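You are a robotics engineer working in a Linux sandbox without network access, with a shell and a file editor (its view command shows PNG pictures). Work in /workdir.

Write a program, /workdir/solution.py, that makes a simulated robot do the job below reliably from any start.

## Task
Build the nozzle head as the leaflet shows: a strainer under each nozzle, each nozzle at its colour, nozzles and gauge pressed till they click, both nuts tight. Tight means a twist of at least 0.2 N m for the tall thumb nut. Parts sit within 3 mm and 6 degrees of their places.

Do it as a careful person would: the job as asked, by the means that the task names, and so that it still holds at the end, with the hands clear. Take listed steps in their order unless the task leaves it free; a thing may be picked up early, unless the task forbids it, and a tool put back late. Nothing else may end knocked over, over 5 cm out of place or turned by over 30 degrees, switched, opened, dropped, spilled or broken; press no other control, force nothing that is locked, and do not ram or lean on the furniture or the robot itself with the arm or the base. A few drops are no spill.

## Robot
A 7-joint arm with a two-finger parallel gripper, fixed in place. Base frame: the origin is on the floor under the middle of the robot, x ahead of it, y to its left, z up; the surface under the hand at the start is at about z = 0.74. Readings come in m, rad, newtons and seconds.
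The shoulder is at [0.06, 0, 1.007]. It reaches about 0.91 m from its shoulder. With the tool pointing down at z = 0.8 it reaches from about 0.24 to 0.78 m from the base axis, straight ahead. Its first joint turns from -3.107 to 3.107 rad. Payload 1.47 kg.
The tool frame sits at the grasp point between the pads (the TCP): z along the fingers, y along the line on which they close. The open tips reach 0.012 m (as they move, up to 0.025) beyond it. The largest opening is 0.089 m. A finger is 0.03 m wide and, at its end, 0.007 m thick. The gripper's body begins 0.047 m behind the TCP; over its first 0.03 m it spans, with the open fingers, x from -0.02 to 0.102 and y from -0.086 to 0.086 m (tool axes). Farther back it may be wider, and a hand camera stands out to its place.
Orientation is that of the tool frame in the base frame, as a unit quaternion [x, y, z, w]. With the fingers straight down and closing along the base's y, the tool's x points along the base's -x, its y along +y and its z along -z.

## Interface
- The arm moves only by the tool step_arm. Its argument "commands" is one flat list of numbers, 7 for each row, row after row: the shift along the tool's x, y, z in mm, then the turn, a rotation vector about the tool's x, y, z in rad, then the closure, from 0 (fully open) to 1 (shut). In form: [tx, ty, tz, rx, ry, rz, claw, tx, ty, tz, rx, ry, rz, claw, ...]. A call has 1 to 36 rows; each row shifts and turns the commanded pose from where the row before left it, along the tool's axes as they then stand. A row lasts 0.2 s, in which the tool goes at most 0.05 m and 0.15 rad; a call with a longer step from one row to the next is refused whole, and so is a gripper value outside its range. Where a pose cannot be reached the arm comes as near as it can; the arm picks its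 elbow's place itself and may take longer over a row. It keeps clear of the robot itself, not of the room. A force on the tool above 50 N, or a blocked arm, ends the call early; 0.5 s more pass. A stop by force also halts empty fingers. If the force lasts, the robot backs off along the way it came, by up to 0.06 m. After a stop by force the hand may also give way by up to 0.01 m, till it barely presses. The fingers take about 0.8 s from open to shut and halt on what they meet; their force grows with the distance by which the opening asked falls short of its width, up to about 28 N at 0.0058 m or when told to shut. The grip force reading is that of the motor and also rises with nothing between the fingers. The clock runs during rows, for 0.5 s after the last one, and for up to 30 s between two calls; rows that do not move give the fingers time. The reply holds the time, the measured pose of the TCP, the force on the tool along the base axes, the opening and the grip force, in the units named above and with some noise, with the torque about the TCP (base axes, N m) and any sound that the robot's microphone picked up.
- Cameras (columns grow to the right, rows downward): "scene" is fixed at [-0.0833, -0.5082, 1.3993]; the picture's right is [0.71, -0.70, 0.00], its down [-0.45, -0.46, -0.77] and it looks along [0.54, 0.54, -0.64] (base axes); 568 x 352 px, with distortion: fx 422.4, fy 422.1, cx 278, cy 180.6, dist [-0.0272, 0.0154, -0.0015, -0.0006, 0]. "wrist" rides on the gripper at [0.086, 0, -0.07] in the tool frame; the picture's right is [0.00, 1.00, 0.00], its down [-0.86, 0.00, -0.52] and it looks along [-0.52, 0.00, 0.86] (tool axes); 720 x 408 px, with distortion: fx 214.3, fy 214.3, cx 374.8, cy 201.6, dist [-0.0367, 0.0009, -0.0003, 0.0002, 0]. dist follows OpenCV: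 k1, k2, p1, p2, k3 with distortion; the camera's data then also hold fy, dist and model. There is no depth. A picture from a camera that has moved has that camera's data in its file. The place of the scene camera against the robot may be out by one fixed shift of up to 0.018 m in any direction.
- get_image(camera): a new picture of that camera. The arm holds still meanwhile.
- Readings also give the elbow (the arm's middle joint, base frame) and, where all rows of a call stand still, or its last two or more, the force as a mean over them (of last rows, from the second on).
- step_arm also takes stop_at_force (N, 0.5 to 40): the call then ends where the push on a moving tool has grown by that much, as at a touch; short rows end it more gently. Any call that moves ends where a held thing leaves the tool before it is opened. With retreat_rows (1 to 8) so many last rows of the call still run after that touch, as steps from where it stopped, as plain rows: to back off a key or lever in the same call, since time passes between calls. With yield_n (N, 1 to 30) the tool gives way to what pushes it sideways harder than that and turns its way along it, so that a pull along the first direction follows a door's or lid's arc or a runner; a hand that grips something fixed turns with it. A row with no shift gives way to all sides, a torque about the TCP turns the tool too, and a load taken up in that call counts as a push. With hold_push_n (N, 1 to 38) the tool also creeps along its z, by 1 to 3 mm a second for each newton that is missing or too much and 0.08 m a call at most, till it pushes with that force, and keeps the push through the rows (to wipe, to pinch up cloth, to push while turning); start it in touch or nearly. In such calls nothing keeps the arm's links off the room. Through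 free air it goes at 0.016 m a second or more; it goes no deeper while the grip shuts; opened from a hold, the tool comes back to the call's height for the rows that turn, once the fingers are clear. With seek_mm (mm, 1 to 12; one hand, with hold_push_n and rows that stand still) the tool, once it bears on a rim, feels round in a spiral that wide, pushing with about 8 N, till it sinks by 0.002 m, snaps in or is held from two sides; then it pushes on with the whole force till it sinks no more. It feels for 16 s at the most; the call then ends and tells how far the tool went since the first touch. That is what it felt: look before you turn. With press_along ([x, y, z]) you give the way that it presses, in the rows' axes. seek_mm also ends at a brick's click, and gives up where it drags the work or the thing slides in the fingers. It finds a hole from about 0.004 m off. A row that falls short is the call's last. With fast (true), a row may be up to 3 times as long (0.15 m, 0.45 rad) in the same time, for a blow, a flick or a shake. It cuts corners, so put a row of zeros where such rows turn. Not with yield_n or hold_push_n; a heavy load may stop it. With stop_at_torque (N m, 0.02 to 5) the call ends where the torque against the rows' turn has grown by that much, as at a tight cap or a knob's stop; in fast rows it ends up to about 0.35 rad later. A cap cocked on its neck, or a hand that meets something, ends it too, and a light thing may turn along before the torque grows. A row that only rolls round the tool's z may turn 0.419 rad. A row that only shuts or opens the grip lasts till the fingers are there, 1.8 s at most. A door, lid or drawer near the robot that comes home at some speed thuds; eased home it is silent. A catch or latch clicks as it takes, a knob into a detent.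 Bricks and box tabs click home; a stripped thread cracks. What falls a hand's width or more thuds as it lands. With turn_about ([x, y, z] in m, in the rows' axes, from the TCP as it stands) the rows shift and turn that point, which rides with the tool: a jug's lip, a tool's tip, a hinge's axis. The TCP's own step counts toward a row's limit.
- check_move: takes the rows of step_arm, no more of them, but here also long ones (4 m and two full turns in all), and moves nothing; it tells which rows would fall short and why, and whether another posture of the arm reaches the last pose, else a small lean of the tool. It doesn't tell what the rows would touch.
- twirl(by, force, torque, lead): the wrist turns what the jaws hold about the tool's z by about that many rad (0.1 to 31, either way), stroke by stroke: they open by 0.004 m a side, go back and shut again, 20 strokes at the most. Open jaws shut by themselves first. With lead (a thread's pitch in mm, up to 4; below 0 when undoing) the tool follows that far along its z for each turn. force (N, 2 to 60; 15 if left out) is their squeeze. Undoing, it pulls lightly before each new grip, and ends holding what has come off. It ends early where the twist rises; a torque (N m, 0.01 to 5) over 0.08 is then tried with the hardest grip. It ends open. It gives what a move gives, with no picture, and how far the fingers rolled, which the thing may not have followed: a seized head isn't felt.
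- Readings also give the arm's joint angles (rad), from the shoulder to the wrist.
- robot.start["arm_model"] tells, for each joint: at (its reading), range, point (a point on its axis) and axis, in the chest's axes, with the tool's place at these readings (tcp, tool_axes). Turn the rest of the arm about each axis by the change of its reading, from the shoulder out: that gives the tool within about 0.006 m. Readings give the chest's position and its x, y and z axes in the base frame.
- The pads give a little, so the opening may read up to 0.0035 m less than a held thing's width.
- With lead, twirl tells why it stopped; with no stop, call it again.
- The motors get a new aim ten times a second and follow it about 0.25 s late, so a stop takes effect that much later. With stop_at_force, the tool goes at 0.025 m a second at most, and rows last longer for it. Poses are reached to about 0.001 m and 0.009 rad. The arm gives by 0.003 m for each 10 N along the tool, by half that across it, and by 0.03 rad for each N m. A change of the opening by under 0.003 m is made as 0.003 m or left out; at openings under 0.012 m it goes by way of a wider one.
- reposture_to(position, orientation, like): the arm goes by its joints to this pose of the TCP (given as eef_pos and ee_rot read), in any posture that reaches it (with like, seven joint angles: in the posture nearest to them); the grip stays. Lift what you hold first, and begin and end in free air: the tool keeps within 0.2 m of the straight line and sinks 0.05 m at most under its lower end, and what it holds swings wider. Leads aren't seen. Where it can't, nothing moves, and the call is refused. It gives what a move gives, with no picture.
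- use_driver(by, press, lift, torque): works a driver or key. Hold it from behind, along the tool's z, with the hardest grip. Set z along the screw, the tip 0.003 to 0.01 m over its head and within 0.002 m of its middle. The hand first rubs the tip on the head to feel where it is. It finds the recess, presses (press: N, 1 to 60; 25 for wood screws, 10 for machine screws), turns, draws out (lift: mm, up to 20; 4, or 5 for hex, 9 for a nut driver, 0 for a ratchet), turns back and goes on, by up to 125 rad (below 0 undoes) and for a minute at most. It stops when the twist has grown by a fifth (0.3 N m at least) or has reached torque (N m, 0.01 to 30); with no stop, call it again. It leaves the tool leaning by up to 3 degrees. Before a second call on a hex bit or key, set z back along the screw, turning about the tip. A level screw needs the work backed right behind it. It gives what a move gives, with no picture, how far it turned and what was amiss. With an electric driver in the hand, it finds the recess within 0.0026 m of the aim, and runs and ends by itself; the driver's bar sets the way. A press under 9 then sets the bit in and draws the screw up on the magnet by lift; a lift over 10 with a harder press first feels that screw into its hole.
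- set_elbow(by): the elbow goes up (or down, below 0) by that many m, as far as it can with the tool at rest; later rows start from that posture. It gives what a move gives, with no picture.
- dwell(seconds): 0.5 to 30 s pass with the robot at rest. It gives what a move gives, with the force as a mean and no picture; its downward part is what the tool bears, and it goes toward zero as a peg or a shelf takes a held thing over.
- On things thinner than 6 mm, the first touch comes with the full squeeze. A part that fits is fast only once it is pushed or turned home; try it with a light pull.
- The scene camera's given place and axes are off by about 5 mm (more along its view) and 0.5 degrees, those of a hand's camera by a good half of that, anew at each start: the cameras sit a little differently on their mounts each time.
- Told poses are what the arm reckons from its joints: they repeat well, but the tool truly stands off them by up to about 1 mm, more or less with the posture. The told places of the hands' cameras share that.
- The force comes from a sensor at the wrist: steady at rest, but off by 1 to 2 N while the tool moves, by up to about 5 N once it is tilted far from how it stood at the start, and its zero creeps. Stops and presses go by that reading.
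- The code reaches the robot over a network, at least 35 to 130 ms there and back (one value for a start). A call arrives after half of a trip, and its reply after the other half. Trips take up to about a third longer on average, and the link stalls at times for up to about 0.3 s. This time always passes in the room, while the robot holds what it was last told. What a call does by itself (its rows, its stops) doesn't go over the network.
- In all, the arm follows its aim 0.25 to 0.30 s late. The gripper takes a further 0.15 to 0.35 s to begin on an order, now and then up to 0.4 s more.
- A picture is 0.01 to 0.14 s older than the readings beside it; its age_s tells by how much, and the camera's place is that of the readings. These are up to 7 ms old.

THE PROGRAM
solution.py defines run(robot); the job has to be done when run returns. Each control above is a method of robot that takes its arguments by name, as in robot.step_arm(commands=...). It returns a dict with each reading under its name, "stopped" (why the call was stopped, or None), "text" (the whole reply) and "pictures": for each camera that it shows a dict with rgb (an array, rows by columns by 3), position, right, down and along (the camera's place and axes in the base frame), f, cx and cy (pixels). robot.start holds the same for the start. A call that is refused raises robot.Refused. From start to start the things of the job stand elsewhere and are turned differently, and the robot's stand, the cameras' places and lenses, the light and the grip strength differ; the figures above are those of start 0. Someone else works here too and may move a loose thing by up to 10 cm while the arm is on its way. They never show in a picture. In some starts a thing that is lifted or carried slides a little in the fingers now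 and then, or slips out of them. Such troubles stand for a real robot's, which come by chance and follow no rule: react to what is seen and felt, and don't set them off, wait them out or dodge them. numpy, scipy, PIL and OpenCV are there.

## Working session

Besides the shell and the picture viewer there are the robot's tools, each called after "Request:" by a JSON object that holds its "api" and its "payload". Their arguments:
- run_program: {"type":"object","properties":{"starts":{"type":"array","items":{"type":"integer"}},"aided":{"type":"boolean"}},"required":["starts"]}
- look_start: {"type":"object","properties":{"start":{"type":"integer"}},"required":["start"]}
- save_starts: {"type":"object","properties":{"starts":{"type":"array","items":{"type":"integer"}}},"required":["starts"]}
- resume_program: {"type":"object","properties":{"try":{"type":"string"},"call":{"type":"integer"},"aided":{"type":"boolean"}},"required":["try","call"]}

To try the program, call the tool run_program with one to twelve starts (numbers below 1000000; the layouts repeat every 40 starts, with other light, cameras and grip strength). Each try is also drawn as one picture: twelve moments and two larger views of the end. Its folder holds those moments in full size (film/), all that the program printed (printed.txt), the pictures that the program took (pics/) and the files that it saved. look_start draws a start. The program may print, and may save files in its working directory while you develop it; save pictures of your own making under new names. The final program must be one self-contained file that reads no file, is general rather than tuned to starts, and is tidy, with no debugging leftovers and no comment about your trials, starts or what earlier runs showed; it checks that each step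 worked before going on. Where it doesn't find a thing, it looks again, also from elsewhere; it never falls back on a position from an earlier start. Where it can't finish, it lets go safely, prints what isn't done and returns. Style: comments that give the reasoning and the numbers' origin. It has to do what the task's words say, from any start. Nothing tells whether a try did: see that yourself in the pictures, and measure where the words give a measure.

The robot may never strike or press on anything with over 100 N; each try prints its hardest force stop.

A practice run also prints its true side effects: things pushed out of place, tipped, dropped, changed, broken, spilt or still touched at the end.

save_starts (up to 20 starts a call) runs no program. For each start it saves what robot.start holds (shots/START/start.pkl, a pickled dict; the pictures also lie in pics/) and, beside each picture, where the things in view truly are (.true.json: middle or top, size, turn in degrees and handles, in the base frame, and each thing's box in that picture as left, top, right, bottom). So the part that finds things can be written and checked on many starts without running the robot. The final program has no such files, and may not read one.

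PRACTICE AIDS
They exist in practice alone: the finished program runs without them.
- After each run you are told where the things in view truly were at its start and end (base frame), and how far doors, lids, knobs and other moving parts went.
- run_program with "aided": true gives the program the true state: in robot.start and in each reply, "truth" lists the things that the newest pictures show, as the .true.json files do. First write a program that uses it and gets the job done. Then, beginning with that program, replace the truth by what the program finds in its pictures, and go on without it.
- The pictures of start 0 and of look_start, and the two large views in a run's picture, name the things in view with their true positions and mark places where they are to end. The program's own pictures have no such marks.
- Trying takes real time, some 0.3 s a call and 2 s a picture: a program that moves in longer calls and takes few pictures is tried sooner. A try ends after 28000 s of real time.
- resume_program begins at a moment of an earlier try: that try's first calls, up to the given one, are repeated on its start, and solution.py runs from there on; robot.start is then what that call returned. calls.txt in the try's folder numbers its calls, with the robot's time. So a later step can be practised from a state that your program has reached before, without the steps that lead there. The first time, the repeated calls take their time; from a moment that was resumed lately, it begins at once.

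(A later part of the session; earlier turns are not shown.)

```bash
cd /workdir; sed -n 800,1200p solution.py
```

```text
FULL_GAP = 88.8
CAMERA = np.array([86.0, 0.0, -70.0])


class Trouble(Exception):
    """A step did not work out; the caller looks again and tries anew, or gives up."""


class Missing(Exception):
    """The job cannot be finished."""


def tip_reach(gap):
    """How far the fingertips stand beyond the TCP; they swing on links (read off the hand camera)."""
    return np.interp(gap, [0, 13, 26, 44, 62, 88.8], [24.6, 25.2, 25.1, 23.7, 20.2, 12.3])


def hand_spheres(gap):
    """The hand as rows of x, y, z and radius in the tool frame: the data sheet's sizes, and the
    camera, its stalk and the box opposite as the scene camera shows them."""
    tip, pad = tip_reach(gap), gap / 2
    spheres = [(92, 0, -81, 21), (60, 0, -110, 12), (-45, 0, -112, 22), (-45, 0, -140, 22),
               (0, 0, -135, 42), (0, 0, -180, 45), (0, 0, -220, 48)]
    for side in (1, -1):
        spheres += [(x, side * (pad + y), tip, 0) for x in (-15, 15) for y in (0, 7)]
        spheres += [(x, side * (pad + 3.5), tip - z, 3.5) for x in (-11.5, -4, 4, 11.5) for z in (3.5, 12)]
        spheres += [(x, side * (pad + 5.5), tip - z, 5.5) for x in (-9.5, 0, 9.5) for z in (23, 33)]
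        spheres += [(x, side * (pad + 9), tip - 46, 9) for x in (-7, 7)]
        spheres += [(0, side * (pad + 17), tip - 63, 15), (0, side * (45 + pad / 2), -64, 18),
                    (0, side * 12, -68, 22), (0, side * 35, -68, 22), (0, side * 18, -100, 33)]
    return np.array(spheres, float)


def thing_spheres(shape, pose):
    """Spheres along a thing's longest side that roughly cover it."""
    size = shape.high - shape.low
    radius = np.sort(size)[1] / 2
    along = np.linspace(-1, 1, int(size.max() / radius) + 1) * (size.max() / 2 - 0.7 * radius)
    centres = shape.middle + np.outer(along, np.eye(3)[size.argmax()])
    return np.c_[carry(pose, centres), np.full(len(along), 1.1 * radius)]


class Kinematics:
    """The arm's model from robot.start, for stacks of postures."""

    def __init__(self, start):
        model, chest = start["arm_model"], np.array(start["chest axes"]).T
        base = np.array(start["chest position"])
        self.zero = np.array(model["at"])
        self.limits = np.array(model["range"])
        self.points = from_base(np.array(model["point"]) @ chest.T + base)
        self.axes = np.array(model["axis"]) @ chest.T
        self.axes /= length(self.axes)[:, None]
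        self.tool = shift(from_base(chest @ model["tcp"] + base))
        self.tool[:3, :3] = Rotation.from_matrix(chest @ np.array(model["tool_axes"]).T).as_matrix()

    def forward(self, joints):
        """The tool's poses, and a point on each joint's axis with that axis."""
        link, points, axes = np.tile(np.eye(4), (len(joints), 1, 1)), [], []
        for point, axis, angle in zip(self.points, self.axes, (joints - self.zero).T):
            points.append(link[:, :3, :3] @ point + place(link))
            axes.append(link[:, :3, :3] @ axis)
            link = link @ shift(point) @ turn(axis, angle) @ shift(-point)
        return link @ self.tool, np.stack(points, 1), np.stack(axes, 1)

    def solve(self, poses):
        """Postures for the poses, and which of them are sound. The elbow stays straight up (third
        joint at 0), except that it swings aside where the wrist cannot roll far enough."""
        bearing = heading(place(poses))
        roll = wrap(bearing - heading(poses[:, :3, 1]) - np.pi / 2)
        swing = -1.1 * np.sign(roll) * ramp(np.abs(roll), 2.7, np.pi)
        joints = np.tile([0.0, 0.3, 0.0, 1.9, 0.0, 1.0, 0.0], (len(poses), 1))
        joints[:, 0], joints[:, 2], joints[:, 6] = bearing - 0.8 * swing, swing, roll + 0.5 * swing
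        lever = 300.0  # mm of miss that count as much as one radian
        for _ in range(25):
            tool, points, axes = self.forward(joints)
            twist = Rotation.from_matrix(poses[:, :3, :3] @ np.swapaxes(tool[:, :3, :3], 1, 2)).as_rotvec()
            miss = np.hstack([(place(poses) - place(tool)) / lever, twist])
            if length(miss).max() < 1e-4:
                break
            rates = np.concatenate([np.cross(axes, place(tool)[:, None] - points) / lever, axes], 2)
            rates[:, 2] = 0
            normal = np.swapaxes(rates, 1, 2) @ rates + 1e-3 * np.eye(6)
            step = (rates @ np.linalg.solve(normal, miss[..., None]))[..., 0]
            joints += step / np.maximum(1, np.abs(step).max(1, keepdims=True) / 0.4)
        joints[:, 6] = wrap(joints[:, 6])
        # Near a stop of the roll, a stretched elbow or a straight wrist, the arm swings its elbow
        # about on its own, so such postures are left out.
        low, high = self.limits.T + [[0.03], [-0.03]]
        low[[3, 4, 5, 6]], high[[4, 6]] = (0.55, -1.9, 0.25, -2.8), (1.9, 2.8)
        return joints, (length(miss) < 1e-3) & ((joints > low) & (joints < high)).all(1)


class Arm:
    """The robot's controls in this file's units. Rows are relative to the commanded pose, which
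    is therefore tracked as `aim`, beside the measured `pose`."""

    def __init__(self, robot):
        self.robot = robot
        self.kinematics = Kinematics(robot.start)
        self.closure, self.snapped = 0.0, False
        self.read(robot.start)
        self.aim = self.pose

    def read(self, reply):
        self.pose = shift(from_base(reply["eef_pos"]))
        self.pose[:3, :3] = Rotation.from_quat(reply["ee_rot"]).as_matrix()
        self.joints = np.array(reply["joint angles"])
        self.gap = 1000.0 * reply["finger_gap"]
        self.snapped |= bool(re.search(r"heard:.*(snap|click)", reply["text"]))
        return reply

    def call(self, control, **arguments):
        try:
            return self.read(getattr(self.robot, control)(**arguments))
        except self.robot.Refused as refusal:
            raise Trouble(f"the arm refused a move ({refusal})") from None

    def rows(self, moves, **options):
        commands = [float(value) for move in moves for value in (*move, self.closure)]
        reply = self.call("step_arm", commands=commands, **options)
        self.aim = shift(place(self.pose) - place(self.aim)) @ self.aim
        return reply

    def slide(self, offset, yaw=0.0, touch=None, step=15.0):
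        """A straight move, with a turn about the vertical. With touch (N) it ends on contact.
        Says whether it was cut short."""
        count = int(np.clip(np.ceil(max(length(offset) / step, abs(yaw) / 0.1)), 1, 36))
        shares = np.linspace(0, 1, count + 1)
        poses = shift(np.outer(shares, offset)) @ nudge(place(self.aim), 0, 0, yaw * shares) @ self.aim
        steps = inverse(poses[:-1]) @ poses[1:]
        moves = np.hstack([place(steps), Rotation.from_matrix(steps[:, :3, :3]).as_rotvec()])
        self.aim = poses[-1]
        return bool(self.rows(moves, **({"stop_at_force": touch} if touch else {}))["stopped"])

    def slide_to(self, pose, **options):
        """Goes by the measured pose, which takes out the arm's standing error."""
        yaw = wrap(heading(pose[:3, 1]) - heading(self.pose[:3, 1]))
        return self.slide(place(pose) - place(self.pose), yaw, **options)

    def push_down(self, force, seconds, **options):
        down = self.aim[:3, :3].T @ -Z
        return self.rows([np.zeros(6)] * int(5 * seconds), hold_push_n=force,
                         press_along=down.tolist(), **options)

    def open_to(self, gap):
        closure = float(np.clip(1 - gap / FULL_GAP, 0, 1))
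        if abs(closure - self.closure) > 0.01:
            self.closure = closure
            self.rows([np.zeros(6)])

    def twirl(self, **options):
        reply = self.call("twirl", **options)
        self.aim, self.closure = self.pose, float(np.clip(1 - self.gap / FULL_GAP, 0, 1))
        return reply

    def swing(self, joints, pose, hop=1.0):
        """A move by the joints. Long ones are refused, so they go in hops of so many radians (more
        for the roll), and in shorter ones after a refusal. Says whether the hand got there."""
        hops = int(np.ceil((np.abs(joints - self.joints) / [1, 1, 1, 1, 1, 1, 1.7]).max() / hop + 1e-6))
        postures = np.linspace(self.joints, joints, hops + 1)[1:]
        for posture, target in zip(postures, [*self.kinematics.forward(postures)[0][:-1], pose]):
            try:
                reply = self.call("reposture_to", position=((place(target) + ORIGIN) / 1000).tolist(),
                                  orientation=Rotation.from_matrix(target[:3, :3]).as_quat().tolist(),
                                  like=posture.tolist())
            except Trouble:
                if hop < 0.3:
                    raise
                return self.swing(joints, pose, hop / 2)
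            self.aim = target
            if reply["stopped"] or length(place(self.pose) - place(target)) > 4:
                self.aim = self.pose
                return False
        return True


# ----------------------------------------------------------------------------------------------
# What stands where, and how the arm can work among it
# ----------------------------------------------------------------------------------------------

HOVER = 50.0    # the hand comes straight down, and leaves straight up, by this much
SPINS = turn(Z, deg(np.arange(0, 360, 15)))
# Beyond these leans the camera, or the box opposite it, comes down to the table.
LEANS = deg(np.array([-58, -50, -42, -35, -28, -20, -10, 0, 10, 20, 26, 32]))
HEELING = 0.25  # past the slope of its cross-section's diagonal, the pads turn a leaning plate on edge
HEADROOM = Shape(box(ANY, (-110, 166), (-30, 30), (0, 100)))  # the bar with the gauge's top, and a little more


class World:
    CLUTTER = 20.0          # the two blocks and the plate's rest are 12 to 22 mm high
    FLOORS = (0, 16, 44)    # a part that falls may stay on the table, on one of those, or on the bar
    ELBOW_ROOM = 490.0      # this near the shoulder there is open space above the table's height
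    DEPTH = 550.0           # farther behind the table's front edge stand tall stores, as pale as it is

    def __init__(self):
        self.column = Thing("robot", Shape(rod(ANY, 70, -200, 330)), pose=np.eye(4))
        self.bar = Thing("bar", BAR, [BAR_MARKS], shift(-BAR.middle * X) @ PORT_SLIPS, sure=0.3)
        self.leaflet = Thing("leaflet", LEAFLET, [LEAFLET_MARKS], [LEAFLET_LEAN], sure=0.35)
        self.easel = Thing("leaflet's prop", LEAFLET_BULK)
        self.strainers = [new_strainer() for _ in PORTS]
        self.nozzles = [new_nozzle(name) for name in NOZZLE_COLOURS]
        self.nuts = [new_nut() for _ in STUDS]
        self.plate, self.gauge = new_plate(), new_gauge()
        self.parts = [*self.strainers, *self.nozzles, self.plate, *self.nuts, self.gauge]  # in the leaflet's order
        self.decoys = []  # taken for parts, but out of the hand's reach
        self.spots = Chart.spots(*np.indices(Chart.SIZE[::-1]))
        self.bare = self.table = self.worktop = np.ones(Chart.SIZE[::-1], bool)
        self.felt = np.zeros(Chart.SIZE[::-1], np.uint8)
        self.to_clutter = self.to_wall = self.to_edge = np.full(Chart.SIZE[::-1], 999, np.float32)

    def things(self, *but):
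        """All known things but those; with the bar, what is fitted to it is left out too."""
        return [thing for thing in (self.column, self.bar, self.leaflet, self.easel, *self.parts, *self.decoys)
                if thing.pose is not None and thing not in but and not (thing.fitted and self.bar in but)]

    def loose(self, *but):
        return [part for part in self.parts if part.pose is not None and not part.fitted and part not in but]

    def assign_seats(self, labels):
        """The labels are the colours of the ports, in the order of PORTS."""
        nozzle_ports = [PORTS[labels.index(name)] for name in NOZZLE_COLOURS]
        for part, x in zip(self.parts, (*PORTS, *nozzle_ports, 0.0, *STUDS, SOCKET)):
            part.seat = shift([x, 0, part.seat_z])

    def move(self, thing, pose):
        """The fitted parts go with the bar and belong to its look. One that was offered may hide
        whatever lies behind its way down."""
        thing.pose, look = pose, BAR
        for part in self.parts:
            if part.fitted:
                part.pose, look = self.bar.pose @ part.seat, look.joined(part.shape, place(part.seat))
        self.bar.standing = [look]
        for part in self.loose():
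            if part.offered:
                way = box(ANY, *zip(part.shape.low - 3 * (X + Y), part.shape.high + [3, 3, part.entry]), sharp=False)
                self.bar.standing.append(look.joined(Shape(way), place(part.seat)))

    def twins(self, part):
        """The parts of its kind that are yet to be fitted."""
        return [twin for twin in self.parts if twin.name == part.name and not twin.fitted]

    def to_bar(self, thing):
        """How far a thing's middle is from the bar, seen from above."""
        return BAR.distance(carry(inverse(self.bar.pose), place(thing.spot)[None]))[0]

    def footprints(self, things, margin):
        """The cells that lie under the things or within the margin of them."""
        cells = np.zeros(self.table.shape, np.uint8)
        for thing in things:
            outline = cv2.convexHull(Chart.cells(carry(thing.pose, thing.shape.frame)).round().astype(np.int32))
            cv2.fillConvexPoly(cells, outline, 1)
        return self.depth(cells == 0) <= margin

    @staticmethod
    def depth(cells):
        """How far each cell lies inside a region."""
        return np.minimum(cv2.distanceTransform(cells.astype(np.uint8), cv2.DIST_L2, 5), 999) * Chart.CELL

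    @staticmethod
    def hull(cells):
        outline = cv2.convexHull(cv2.findNonZero(cells.astype(np.uint8)))
        return cv2.fillConvexPoly(np.zeros(cells.shape, np.uint8), outline, 1) > 0

    def map_table(self, chart):
        """The table is the hull of the large bare patches. A wall may rise from any edge of it
        but the one toward the robot. The worktop is what is left of it without things wider than
        90 mm: the bar and the blocks are narrower, cartons and tubs are not."""
        self.bare = chart.layer(TABLE, 0) > 0.35
        _, patch, stats, _ = cv2.connectedComponentsWithStats((self.depth(self.bare) > 10).astype(np.uint8))
        large = (stats[patch, cv2.CC_STAT_AREA] * Chart.CELL ** 2 > 150 ** 2) & (patch > 0)
        if not large.any():
            raise Trouble("no table is in view")
        self.table = self.depth(~self.hull(large)) <= 10
        ways = turn(Z, deg(np.arange(0, 360, 0.5)))[:, :3, 0]
        fronts = (self.spots[self.table & (self.depth(self.table) < 4)] @ ways.T).min(0)
        self.table &= self.spots @ ways[fronts.argmax()] < fronts.max() + self.DEPTH
        self.to_edge = self.depth(self.table)
        self.worktop = (self.to_edge > 10) & (self.depth(self.depth(~self.bare) < 45) > 45)
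        room = self.hull(self.table | (length(self.spots) < self.ELBOW_ROOM))
        self.to_wall = self.depth(room) - self.depth(~room)

    def map_clutter(self):
        """Whatever is neither bare table nor a part is kept clear of, too."""
        self.bare = self.bare | self.footprints(self.loose(), 12)
        self.to_clutter = self.depth(self.bare & (self.felt == 0))

    def note_bump(self, tool, gap):
        """Where the fingertips were stopped there is clutter, even if it does not show."""
        for y in np.array([-1, 1]) * (gap / 2 + 3.5):
            corners = carry(tool, np.array([(x, y, tip_reach(gap)) for x in (-15, 15)]))
            cv2.polylines(self.felt, [Chart.cells(corners).round().astype(np.int32)], False, 1)
        self.map_clutter()

    def floors(self, thing):
        """The heights on which a thing that was sighted at its pose may truly rest."""
        if thing not in self.parts:
            return self.FLOORS[:1]
        return self.FLOORS[:3 if self.to_bar(thing) < 30 else 2 if self.clutter_near(thing.middle) < 30 else 1]

    def clutter_near(self, points):
        return sample(self.to_clutter, Chart.cells(np.reshape(points, (1, -1, 3))))[0]

    def brink(self, points):
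        """The price of having a part over these points: one that falls may roll for 200 mm."""
        return np.maximum(200 - sample(self.to_edge, Chart.cells(points[None]))[0], 0) / 40

    def distance(self, points, *but):
        """How far each point is from the nearest known thing, up to 150 mm."""
        flat = points.reshape(-1, 3)
        gaps = np.full(len(flat), 150.0)
        for thing in self.things(*but):
            local = carry(inverse(thing.pose), flat)
            near = np.maximum(thing.shape.low - local, local - thing.shape.high).max(1) < np.minimum(gaps, 100)
            if near.any():
                gaps[near] = np.minimum(gaps[near], thing.shape.distance(local[near]))
        return gaps.reshape(points.shape[:-1])

    def risk(self, centres, radii, room, *but):
        """The price of each row of spheres: it grows as they come nearer than `room` to a thing
        or to clutter, or pass beyond the table, and is endless where they would touch a thing."""
        gap = (self.distance(centres, *but) - radii).min(1)
        cells = Chart.cells(centres)
        clutter = np.hypot(sample(self.to_clutter, cells), np.maximum(centres[..., 2] - self.CLUTTER, 0))
        overhang = radii - sample(self.to_wall, cells)
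        price = (3 * np.maximum(1 - gap / room, 0) + 3 * np.maximum(1 - (clutter - radii).min(1) / (room / 3), 0)
                 + np.maximum(overhang.max(1), 0) / 4)
        return np.where((gap > 0.5) & ((centres[..., 2] - radii).min(1) > 0.5), price, np.inf)

    def sightings(self, thing, chart, count=1, floor=0):
        """Where the chart's pictures may show so many things of a kind, as scores and poses, best
        first. Places that other things take up are left out."""
        if floor:
            allowed = self.footprints([self.bar], 10) if floor > self.CLUTTER else self.worktop & (self.to_clutter < 10)
            allowed &= ~self.footprints([self.easel, *self.loose(thing), *self.decoys], 3)
        else:
            allowed = (self.worktop if thing in self.parts else self.table) & ~self.footprints(self.things(thing), 3)
        allowed &= length(self.spots) < 880  # the arm reaches no farther
        yaws = [0.0] if thing.is_round else deg(np.arange(0, 360, 4))
        seeds = []
        for marks in thing.marks:
            for seed in chart.peaks(marks, floor, allowed, 4 + 3 * count, min(thing.shape.radius, 30), yaws):
                if all(length(place(seed) - place(other)) > 6 for other in seeds):
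                    seeds.append(seed)
        finds = []
        for score, pose in sorted((recognise(thing, seed, chart.views) for seed in seeds), key=lambda find: -find[0]):
            middle = carry(pose, thing.shape.middle[None])
            apart = all(length(middle - carry(other, thing.shape.middle[None])) > 18 for _, other in finds)
            if score > 0.5 * thing.sure and apart and self.is_vacant(thing, pose):
                finds.append((score, pose))
        return finds

    def is_vacant(self, thing, pose):
        """Whether no other thing is known to be there."""
        return self.distance(carry(pose, thing.shape.middle[None]), thing, self.easel)[0] > 4

    def take_stock(self, chart):
        """Places all loose parts anew. The most distinct go first, so that their places are ruled
        out for the others."""
        for part in self.loose():
            part.pose = None
        for kind in ([self.plate], *([nozzle] for nozzle in self.nozzles), self.nuts, [self.gauge], self.strainers):
            kind = [part for part in kind if not part.fitted]
            for part, (_, pose) in zip(kind, self.sightings(kind[0], chart, len(kind)) if kind else []):
                part.pose = pose

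    def refresh(self, part, views):
        """Brings a part's surroundings up to date from close pictures of it, since its neighbours
        may have been moved, too."""
        for other in self.loose(part):
            near = other.shape.distance(carry(inverse(other.pose), part.middle[None]))[0] < 80
            if near and all(view.sees(carry(other.pose, other.shape.frame)).mean() > 0.9 for view in views):
                score, pose = recognise(other, other.spot, views)
                if score < 0.7 * other.sure or not self.is_vacant(other, pose):
                    score, pose = next(iter(self.sightings(other, Chart(views))), (0.0, None))
                other.pose = pose if score >= 0.7 * other.sure else None
        seen = np.all([Chart.warp(view, view.clear, 0) > 0.99 for view in views], 0)
        bare = np.any([Chart.warp(view, view.colours[TABLE], 0) > 0.35 for view in views], 0)
        self.bare = np.where(seen & (length(self.spots - part.middle) < 100), bare, self.bare)
        self.map_clutter()

    def free_spots(self, part, count):
        """Level frames on bare table where the arm works with ease, those near the part first."""
        spots = self.spots[::8, ::8].reshape(-1, 3)
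        spots = spots[(np.abs(length(spots) - 450) < 130) & self.table[::8, ::8].ravel()]
        room = np.minimum(self.clutter_near(spots), self.distance(spots + 10 * Z, part))
        cost = length(spots - place(part.pose)) / 100 + np.maximum(part.shape.radius + 65 - room, 0) / 10
        cost, chosen = cost + self.brink(spots), []
        for _ in range(count):
            chosen.append(spots[cost.argmin()])
            cost[length(spots - chosen[-1]) < 50] = np.inf
        return shift(np.array(chosen))


def best_grip(part, slant, rests):
    """Where the pads best take a part when they come at it with that slant and must stay off the
    ground in each of the given poses. Gives the tool's pose in the part's frame, and the length
    of the line that they hold."""
    tip = tip_reach(part.width)
    side, height = grid(np.arange(-16.0, 17), np.arange(-9.5, part.shape.high[2] + 10))
    grips = shift(np.stack([side, 0 * side, height], 1)) @ hand_down(0, slant) @ shift(-tip * Z)
```

```bash
cd /workdir; sed -n 1200,1590p solution.py
```

```text
    grips = shift(np.stack([side, 0 * side, height], 1)) @ hand_down(0, slant) @ shift(-tip * Z)

    def on_pad(points, inset):
        x, _, z = np.moveaxis(carry(inverse(grips), points), -1, 0)
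        return (np.abs(x) <= 15 - inset) & (z <= tip - inset)

    line = np.outer(np.arange(*part.shank, 0.5), Z)
    held = 0.5 * on_pad(line, 1.5).sum(1)
    for _, centre, (radius, _, half), is_round, _ in part.shape.solids:
        if is_round and radius > part.width / 2 + 1:  # a flange must stay out from between the pads
            chord = np.sqrt(radius ** 2 - part.width ** 2 / 4)
            flange = np.stack(grid(np.linspace(-chord, chord, 9), [0], centre[2] + np.array([-half, half])), 1)
            held[on_pad(flange, -2.2).any(1)] = 0
    corners = carry(grips, np.array([(-15, 0, tip), (15, 0, tip)]))
    spare = np.min([carry(rest, corners)[..., 2].min(1) for rest in rests], 0)
    held[spare < 1.4] = 0
    off_centre = np.abs(carry(inverse(grips), line.mean(0)[None])[:, 0, 0])
    best = np.argmax(np.minimum(held, 20) + 0.05 * spare - 0.1 * off_centre - 99 * (held == 0))
    return grips[best], held[best]


@dataclass
class Plan:
    grip: np.ndarray    # the tool in the part's frame
    pick: np.ndarray    # the tool where it takes the part
    opening: float      # of the fingers on their way there
    width: float        # of the part between the pads
    slack: float = 4.0  # how much less the opening may read then; the pads alone give by 3.5 mm
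    goal: np.ndarray = None  # the part where it is let go


class Planner:
    """Chooses the arm's poses and ways by their price: risk first, then ease."""

    def __init__(self, arm, world):
        self.arm, self.world, self.kinematics = arm, world, arm.kinematics
        self.load = np.zeros((0, 4))  # spheres around what the hand holds, in the tool frame
        self.unrest = 0.0  # raised after a failure, so that the next try is not the same one again
        self.shunned = []  # postures on the way to which the arm was stopped
        self.dice = np.random.default_rng(0)

    def spheres(self, gap):
        return np.vstack([hand_spheres(gap), self.load])

    def body(self, joints, spheres):
        """The hand's and the forearm's spheres in each posture. The large ones are only roughly
        known, so they get 5 mm more."""
        tool, points, _ = self.kinematics.forward(joints)
        forearm = points[:, 3:4] + np.array([0.6, 0.8, 1.0])[:, None] * (points[:, 5:6] - points[:, 3:4])
        radii = np.r_[spheres[:, 3], 55, 55, 55]
        return np.concatenate([carry(tool, spheres[:, :3]), forearm], 1), radii + 5 * (radii > 14)

    def prices(self, poses, spheres, *but, rise=0.0, room=12.0):
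        """The price of standing in each pose and, with rise, of going up from it; and the postures."""
        joints, sound = self.kinematics.solve(poses)
        if rise:
            above, also = self.kinematics.solve(shift(rise * Z) @ poses)
            sound &= also & (np.abs(above - joints).max(1) < 0.6)
        price = np.full(len(poses), np.inf)
        if sound.any():
            centres, radii = self.body(joints[sound], spheres)
            price[sound] = np.max([self.world.risk(centres + up * Z, radii, room, *but)
                                   for up in np.linspace(0, rise, 3 if rise else 1)], 0)
        return price + self.strain(joints), joints

    @staticmethod
    def strain(joints):
        """A stretched or swung elbow and a sharply turned wrist leave little room for corrections."""
        return 2 * np.maximum(0.8 - joints[:, 3], 0) + 5 * np.abs(joints[:, 2]) + 0.2 * np.abs(joints[:, 4])

    def effort(self, joints):
        dread = sum(20 * ramp(np.abs(joints - posture).max(-1), 0.6, 0.2) for posture in self.shunned)
        return 0.15 * np.abs(joints - self.arm.joints).max(-1) + self.unrest * self.dice.random(len(joints)) + dread

    def passing_risk(self, joints, room):
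        """The risk of postures that the hand only passes through or looks from. Those keep out of
        the space above the bar, too, where a part may have been left askew."""
        centres, radii = self.body(joints, self.spheres(self.arm.gap))
        risk, bar = self.world.risk(centres, radii, room), self.world.bar
        if bar.pose is None:
            return risk
        gaps = HEADROOM.distance(carry(inverse(bar.pose), centres).reshape(-1, 3)).reshape(len(joints), -1)
        return risk + np.maximum(radii - gaps, 0).max(1) / 10

    def route(self, target):
        """Postures and poses on the way to the target: straight there if that is clear, else
        over points raised above either end or drawn in toward the robot."""
        ends = np.array([self.arm.pose, target])
        tucked = [shift([*(min(1, 400 / length(place(end)[:2])) * place(end)[:2]), 230])
                  @ hand_down(heading(end[:3, 1]) - np.pi / 2) for end in ends]
        poses = np.concatenate([ends, shift(50 * Z) @ ends, shift(110 * Z) @ ends, tucked])
        joints, sound = self.kinematics.solve(poses)
        if not sound[1]:
            raise Trouble("a pose is out of reach")
        joints[0], sound[0] = self.arm.joints, True
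        poses, joints = poses[sound], joints[sound]

        def risks(postures):
            # A collision is given a finite price, so that the arm can always leave where it is.
            return np.minimum(self.passing_risk(postures, 25.0), 500)

        own, legs = risks(joints), np.zeros((len(joints),) * 2)
        for a, b in itertools.combinations(range(len(joints)), 2):
            span = np.abs(joints[a] - joints[b])
            worst = risks(np.linspace(joints[a], joints[b], 4 + int(40 * span[:6].max() + 6 * span[6]))).max()
            added = worst - own[[k for k in (a, b) if k < 2]].max(initial=0)
            legs[a, b] = 1 + span.max() + 3 * max(added, 0)
            if (a, b) == (0, 1) and added < 0.2:
                return [(joints[1], target)]
        price, before = shortest_path(legs, directed=False, indices=0, return_predecessors=True)
        if price[1] > 300:
            raise Trouble("no clear way leads there")
        stops = [1]
        while before[stops[0]] != 0:
            stops.insert(0, before[stops[0]])
        return [(joints[k], poses[k]) for k in stops]

    def outlook(self, thing, eyes):
        """A pose from which the camera sees the thing from near by, unhindered, and from another
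        side than the given eyes did; None if there is none."""
        target, away = thing.middle, 80 + 0.25 * thing.shape.radius
        azimuth, lean, back = grid(deg(np.arange(0, 360, 20)), deg(np.array([-45, -30, -15, 0, 15])), [0, 50])
        aside = [15, 70 if len(self.load) else 0, away]  # off the tool's axis, to see past what it holds
        poses = shift(target) @ hand_down(azimuth, lean) @ shift(-np.outer(back, Z) - aside)
        joints, sound = self.kinematics.solve(poses)
        price = np.where(sound, self.passing_risk(joints, 30.0) + self.strain(joints), np.inf)
        sights = carry(poses, CAMERA[None])[:, 0] - target
        lines = target + np.linspace(0.15, 1, 12)[:, None] * sights[:, None]
        price += 3 * (self.world.distance(lines, thing).min(1) < 8)
        sights /= length(sights)[:, None]
        price += self.effort(joints) + back / 50 + 4 * np.abs(np.arccos(sights[:, 2]) - deg(33))
        for eye in eyes:
            apart = np.arccos(np.clip(sights @ (eye - target) / length(eye - target), -1, 1))
            price += 5 * np.maximum(deg(50) - apart, 0)
        return poses[price.argmin()] if np.isfinite(price.min()) else None

    @staticmethod
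    def stances(part):
        """The poses that a resting part may be taken to have: its tilt in the plane of the hand's
        lean, a stack of poses, and the angle by which the fingers would come askew."""
        if not part.is_round:
            return [(0.0, part.pose @ SPINS[::12], 0.0)]
        tilt = np.arccos(np.clip(part.pose[2, 2], -1, 1))
        if is_upright(part.pose):
            return [(np.pi * np.round(tilt / np.pi), part.pose @ SPINS, 0.0)]
        # The closing fingers turn a lying part square to them, if it is longer than wide.
        stances, ends = [], [0, np.pi] if part.reversible else [0]
        for skew in deg(np.array([0, 12, 24, 36] if np.ptp(part.shank) > part.width else [0])):
            poses = nudge(part.middle, 0, 0, np.add.outer(ends, [-skew, skew]).ravel()) @ part.pose
            stances += [(tilt, poses, skew), (-tilt, poses @ HALF_TURN, skew)]
        return stances

    def picks(self, part, tilts, ground, slant_limit=np.pi):
        """The ways to take the part as it rests and then hold it at one of the tilts, with the
        ground so far above its lowest point: price, tilt and a plan without a goal, cheapest first."""
        under = part.level - part.block if part.is_stowed else 0.0  # how far its lowest point is off the ground
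        offers = []
        for before, poses, skew in self.stances(part):
            ways, opening = [], part.width + 14 + 30 * np.tan(skew)
            for lean, tilt in itertools.product(LEANS, tilts):
                slant, lean_after = wrap(lean + before), wrap(lean + before - tilt)
                if abs(slant) <= slant_limit + 1e-3 and LEANS[0] - 0.01 < lean_after < LEANS[-1] + 0.01:
                    grounds = resting(part.shape, before, under), resting(part.shape, tilt, -ground)
                    grip, held = best_grip(part, slant, grounds)
                    if held >= 4:
                        ways.append((tilt, grip, abs(lean) + abs(lean_after) + 12 / held + 6 * skew))
            if ways:
                picks = np.array([poses @ grip for _, grip, _ in ways])
                prices, joints = self.prices(picks.reshape(-1, 4, 4), hand_spheres(opening), part, rise=HOVER)
                prices = (prices + self.effort(joints)).reshape(len(ways), -1)
                offers += [(price.min() + more, tilt, Plan(grip, pick[price.argmin()], opening, part.width))
                           for (tilt, grip, more), pick, price in zip(ways, picks, prices)]
        return sorted(offers, key=lambda offer: offer[0])

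    def seating(self, part, grip):
        """The price of the best way round to hold a part on its seat, and its pose then."""
        goals = self.world.bar.pose @ part.seat @ (SPINS if part.is_round else SPINS[::12])
        price, joints = self.prices(goals @ grip, hand_spheres(part.width + 10), part, rise=part.entry + HOVER)
        price += self.effort(joints) / 2
        return price.min(), goals[price.argmin()]

    def lifting(self, clear):
        """The move that takes a part, just lifted clear by so much, up to the hovering height. Near
        the table's edge it leads inward as well, as far as there is room."""
        bearing, reach = grid(deg(np.arange(0, 360, 20)), [0, 40, 80])
        moves = reach[:, None] * turn(Z, bearing)[:, :3, 0] + (HOVER - clear) * Z
        price = np.max([self.prices(shift(share * moves) @ self.arm.aim, self.spheres(self.arm.gap))[0]
                        for share in (0.15, 0.3, 0.5, 0.75, 1.0)], 0)
        return moves[np.argmin(2 * price + self.world.brink(place(self.arm.aim) + moves) + reach / 100)]

    def twirling(self, nut):
        """The pose in which the pads take a nut's head, wherever it is on the thread, and stay above
        the nozzles as they turn. The wrist is wound back, as a first stroke may roll it on by 4.7 rad."""
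        poses = nut.pose @ SPINS @ hand_down(0) @ shift(-(20 + tip_reach(nut.width)) * Z)
        price, joints = self.prices(poses, hand_spheres(nut.width + 14), nut, rise=HOVER)
        return poses[np.argmin(price + 3 * np.abs(joints[:, 6] + 2.4))]

    def parking(self, part, plan, rest):
        """The price of the best free place to set a part down in that pose of rest, and its pose there."""
        spots, tilt = self.world.free_spots(part, 6), np.arccos(np.clip(rest[2, 2], -1, 1))
        goals = (spots[:, None] @ SPINS[::2]).reshape(-1, 4, 4) @ rest
        price, joints = self.prices(goals @ plan.grip, hand_spheres(plan.width + 20), part, rise=HOVER, room=25.0)
        price += self.effort(joints) / 2 + np.repeat(0.15 * np.arange(len(spots)), len(SPINS[::2]))
        price += 4 * tilt if tilt < deg(40) else 7 + 10 * max(tilt - deg(97), 0)
        # A part that still lies is best stood up next if its top points away from the robot.
        price += np.maximum(-(goals[:, :3, 2] * place(goals)).sum(1) / length(place(goals)), 0)
        return price.min(), goals[price.argmin()]

    def pressing(self, part):
        """The pose in which the shut fingertips rest on the middle of a fitted part's top."""
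        slants = LEANS[np.abs(LEANS) < deg(30)]
        tips = shift(part.shape.high[2] * Z) @ hand_down(0, slants)
        tips = tips @ shift(np.outer(15 * np.sign(slants), X) - tip_reach(0) * Z)  # their lower corner
        poses = (part.pose @ SPINS[:, None] @ tips).reshape(-1, 4, 4)
        price, joints = self.prices(poses, hand_spheres(0), part, rise=HOVER)
        price += self.effort(joints) + np.tile(4 * np.abs(slants), len(SPINS))
        return poses[price.argmin()]

    @staticmethod
    def cheapest(offers, finish):
        """Of the picks, the one that is cheapest together with its finish: the price and the plan."""
        best = np.inf, None
        for price, tilt, plan in offers:
            if price < best[0]:
                more, plan.goal = finish(plan, tilt)
                best = min(best, (price + more, plan), key=lambda offer: offer[0])
        return best

    def plan_fitting(self, part):
        """The cheapest way to carry a part straight to its seat."""
        offers = self.picks(part, [0.0], part.floor - 1.5, part.slant)
        return self.cheapest(offers, lambda plan, _: self.seating(part, plan.grip))

    def plan_staging(self, part):
        """The cheapest way to stand a part up within easy reach or, failing that, to lay it there."""
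        offers = self.picks(part, part.parking_tilts, 0.0)
        return self.cheapest(offers, lambda plan, tilt: self.parking(part, plan, resting(part.shape, tilt)))

    def plan_pinch(self, part):
        """The cheapest way to take a part anyhow and put it down in the open just as it lies. One
        that has rolled up against a wall can only be taken by its ends, with the pads' corners."""
        give = 0 if part.is_round else 40  # the long plate can be taken that far from its middle
        lean, side, lift = grid(LEANS[2:], np.arange(-16.0 - give, 17 + give, 2), [1.5, 4, 7])
        height, offers = part.level + lift + 15 * np.abs(np.sin(lean)), []
        for frame in part.spot @ SPINS[::1 if part.is_round and is_upright(part.pose) else 6]:
            left, right = part.extent(np.outer([1, -1], frame[:3, 1]))
            width, tips = left + right, np.stack([side, 0 * side + (left - right) / 2, height], 1)
            picks = frame @ shift(tips) @ hand_down(0, lean)
            x, _, z = carry(inverse(picks), part.middle[None])[:, 0].T
            missed = np.maximum(np.maximum(np.abs(x) - 15 - give, z) + 3, 0)  # the pads should cover its middle
            more = missed + np.abs(lean) + np.abs(side) * give / 1000
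            picks, more = (picks @ shift(-tip_reach(width) * Z))[missed < 6], more[missed < 6]
            if width + 12 < FULL_GAP:
                price, joints = self.prices(picks, hand_spheres(width + 12), part, rise=HOVER, room=6.0)
                price += self.effort(joints) + more
                pick = picks[price.argmin()]
                slack = width - 4  # a part that lies askew is turned by the pads, and is then narrower
                offers.append((price.min(), None, Plan(inverse(part.pose) @ pick, pick, width + 12, width, slack)))
        rest = shift(-part.level * Z) @ inverse(part.spot) @ part.pose
        return self.cheapest(offers, lambda plan, _: self.parking(part, plan, rest))

    def plan_shove(self, part):
        """How the shut fingers best push a part a good way into the open: the pose in which they
        come down beside it and their move from there, or None. They may brush other loose parts.
        A plate that heels is pushed a short way across, by its upper edge, so that it falls flat."""
        world, hand, heels = self.world, hand_spheres(0), part.heel > HEELING
        stroke = 40 if heels else 25 + 0.6 * part.shape.radius
        bearing, facing, lean, back = grid(deg(np.arange(90, 450, 15 if part.is_round else 180 if heels else 90)),
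                                           deg(np.arange(0, 360, 90)), deg(np.array([-20, 0, 20])), [12, 22, 32])
        bearing += heading(part.spot[:3, 0])
        ways = turn(Z, bearing)[:, :3, 0]
        tips = place(part.spot) - part.extent(-ways)[:, None] * ways
        tips[:, 2] = part.level + 3 + 25 * part.heel + 15 * np.abs(np.sin(lean))
        poses = shift(tips) @ hand_down(bearing + facing, lean) @ shift(-tip_reach(0) * Z)
        starts = shift(-back[:, None] * ways) @ poses
        price, joints = self.prices(starts, hand, rise=HOVER, room=8.0)
        price += self.effort(joints) + 2 * np.abs(lean) + back / 30 + np.abs(np.cos(facing))
        price += 20 * np.maximum(-ways @ part.pose[:3, 2] * part.pose[2, 2], 0) * heels  # from its high side
        for ahead in np.linspace(0, stroke, 3):
            price += self.prices(shift(ahead * ways) @ poses, hand, *world.loose(), room=8.0)[0]
            front = part.middle + (ahead + part.extent(ways))[:, None] * ways
            room = np.minimum(world.distance(front, part), world.clutter_near(front))
            price += np.maximum(45 - room, 0) / 10
        best = price.argmin()
        return (starts[best], (back[best] + stroke) * ways[best]) if np.isfinite(price[best]) else None

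# ----------------------------------------------------------------------------------------------
# The job
# ----------------------------------------------------------------------------------------------

class Job:
    TRIES = 12  # for each part; standing it up, fetching it nearer or getting it clear uses one, too

    def __init__(self, robot):
        self.arm, self.world, self.camera = Arm(robot), World(), Camera()
        self.planner = Planner(self.arm, self.world)
        self.held, self.plan, self.taken_from = None, None, None
        self.bar_astray = False

    # --- Looking ---

    def travel(self, pose):
        route = self.planner.route(pose)
        for joints, stop in route:
            arrived = self.arm.swing(joints, stop)
            self.check_hold()
            if not arrived:
                self.planner.shunned.append(route[-1][0])
                raise Trouble("the arm was stopped on its way")

    def return_to(self, pose):
        """Travels to the pose unless the hand is all but there."""
        if length(carry(pose, 50 * np.eye(3)) - carry(self.arm.pose, 50 * np.eye(3))).max() > 4:
            self.travel(pose)

    def picture(self):
        self.arm.call("dwell", seconds=0.5)  # a picture is older than its pose, so the arm has to be at rest
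        spheres = self.planner.spheres(self.arm.gap)
        view = View(self.camera, self.arm.robot.get_image(camera="wrist")["pictures"]["wrist"],
                    np.c_[carry(self.arm.pose, spheres[:, :3]), spheres[:, 3]])
        self.hide_leaflet(view)
        for part in self.world.parts:
            if part.fitted:
                view.hide(carry(part.pose, part.shape.frame))
        return view

    def hide_leaflet(self, view):
        """Its drawings look just like the parts."""
        if self.world.leaflet.pose is not None:
            view.hide(carry(self.world.leaflet.pose, LEAFLET_OUTLINE))

    def sweep(self, radius, height, side):
        """Pictures along an arc around the shoulder, wherever the hand has room. Turned to one
        side, the camera takes in a strip 800 mm wide."""
        bearings = deg(np.arange(-56, 104, 17) - 4 * side)
        poses = turn(Z, bearings) @ shift([radius, 0, height]) @ hand_down(side * np.pi / 2)
        price, joints = self.planner.prices(poses, self.planner.spheres(self.arm.gap), room=30.0)
        if abs(joints[-1, 0] - self.arm.joints[0]) < abs(joints[0, 0] - self.arm.joints[0]):
            poses, price = poses[::-1], price[::-1]
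        views = []
        for pose in poses[price < 2.5]:
            self.travel(pose)
            views.append(self.picture())
        return views

    def inspect(self, thing, count, views=()):
        """Adds so many close pictures from different sides to the given ones."""
        views = list(views)
        for _ in range(count):
            pose = self.planner.outlook(thing, [place(view.pose) for view in views])
            if pose is not None:
                self.travel(pose)
                views.append(self.picture())
        return views

    def guesses(self, thing, near):
        """Ever less likely poses of a thing: where it was last seen, around there (in the pictures
        that the caller adds to `near`), then all over the table, from one side and from the other."""
        world = self.world

        def sightings(chart, least):
            for floor in world.FLOORS if thing in world.parts else (0,):
                thing.pose = None
                finds = world.sightings(thing, chart, 2, floor)[:2 if floor else 4]
                yield from [pose for score, pose in finds if score > least * thing.sure]

        if thing.pose is not None:
            yield thing.pose
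            yield from sightings(Chart(list(near)), 0.8) if near else ()
        for side, least in ((1, 0.7), (-1, 0.5)):
            thing.pose = None
            chart = Chart(self.sweep(400, 190, side) + self.sweep(600, 150, -side))
            if thing in world.parts:
                world.take_stock(chart)
            yield from sightings(chart, least)

    def examine(self, thing, guess):
        """Looks at a guess from near by. Gives a score, the thing's pose and the pictures."""
        self.world.move(thing, guess)
        views, finds = self.inspect(thing, 4 if thing.is_polished else 2), []  # its stem shows from few sides
        for _ in range(2):  # from a guess that is far off, the fit may come out end for end
            finds += [recognise(thing, shift(floor * Z) @ thing.spot, views) for floor in self.world.floors(thing)]
            before, thing.pose = thing.spot, best_of(finds)[1]
            if length(place(thing.spot) - place(before)) < 5:
                break
        return *best_of(finds), views

    def find(self, thing):
        """Makes sure where a thing is and how it rests. If no guess proves sure, a likely one will
        do, as the hand looks once more before it goes down."""
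        near, before, finds = [], thing.pose, [(0.0, None, [])]
```

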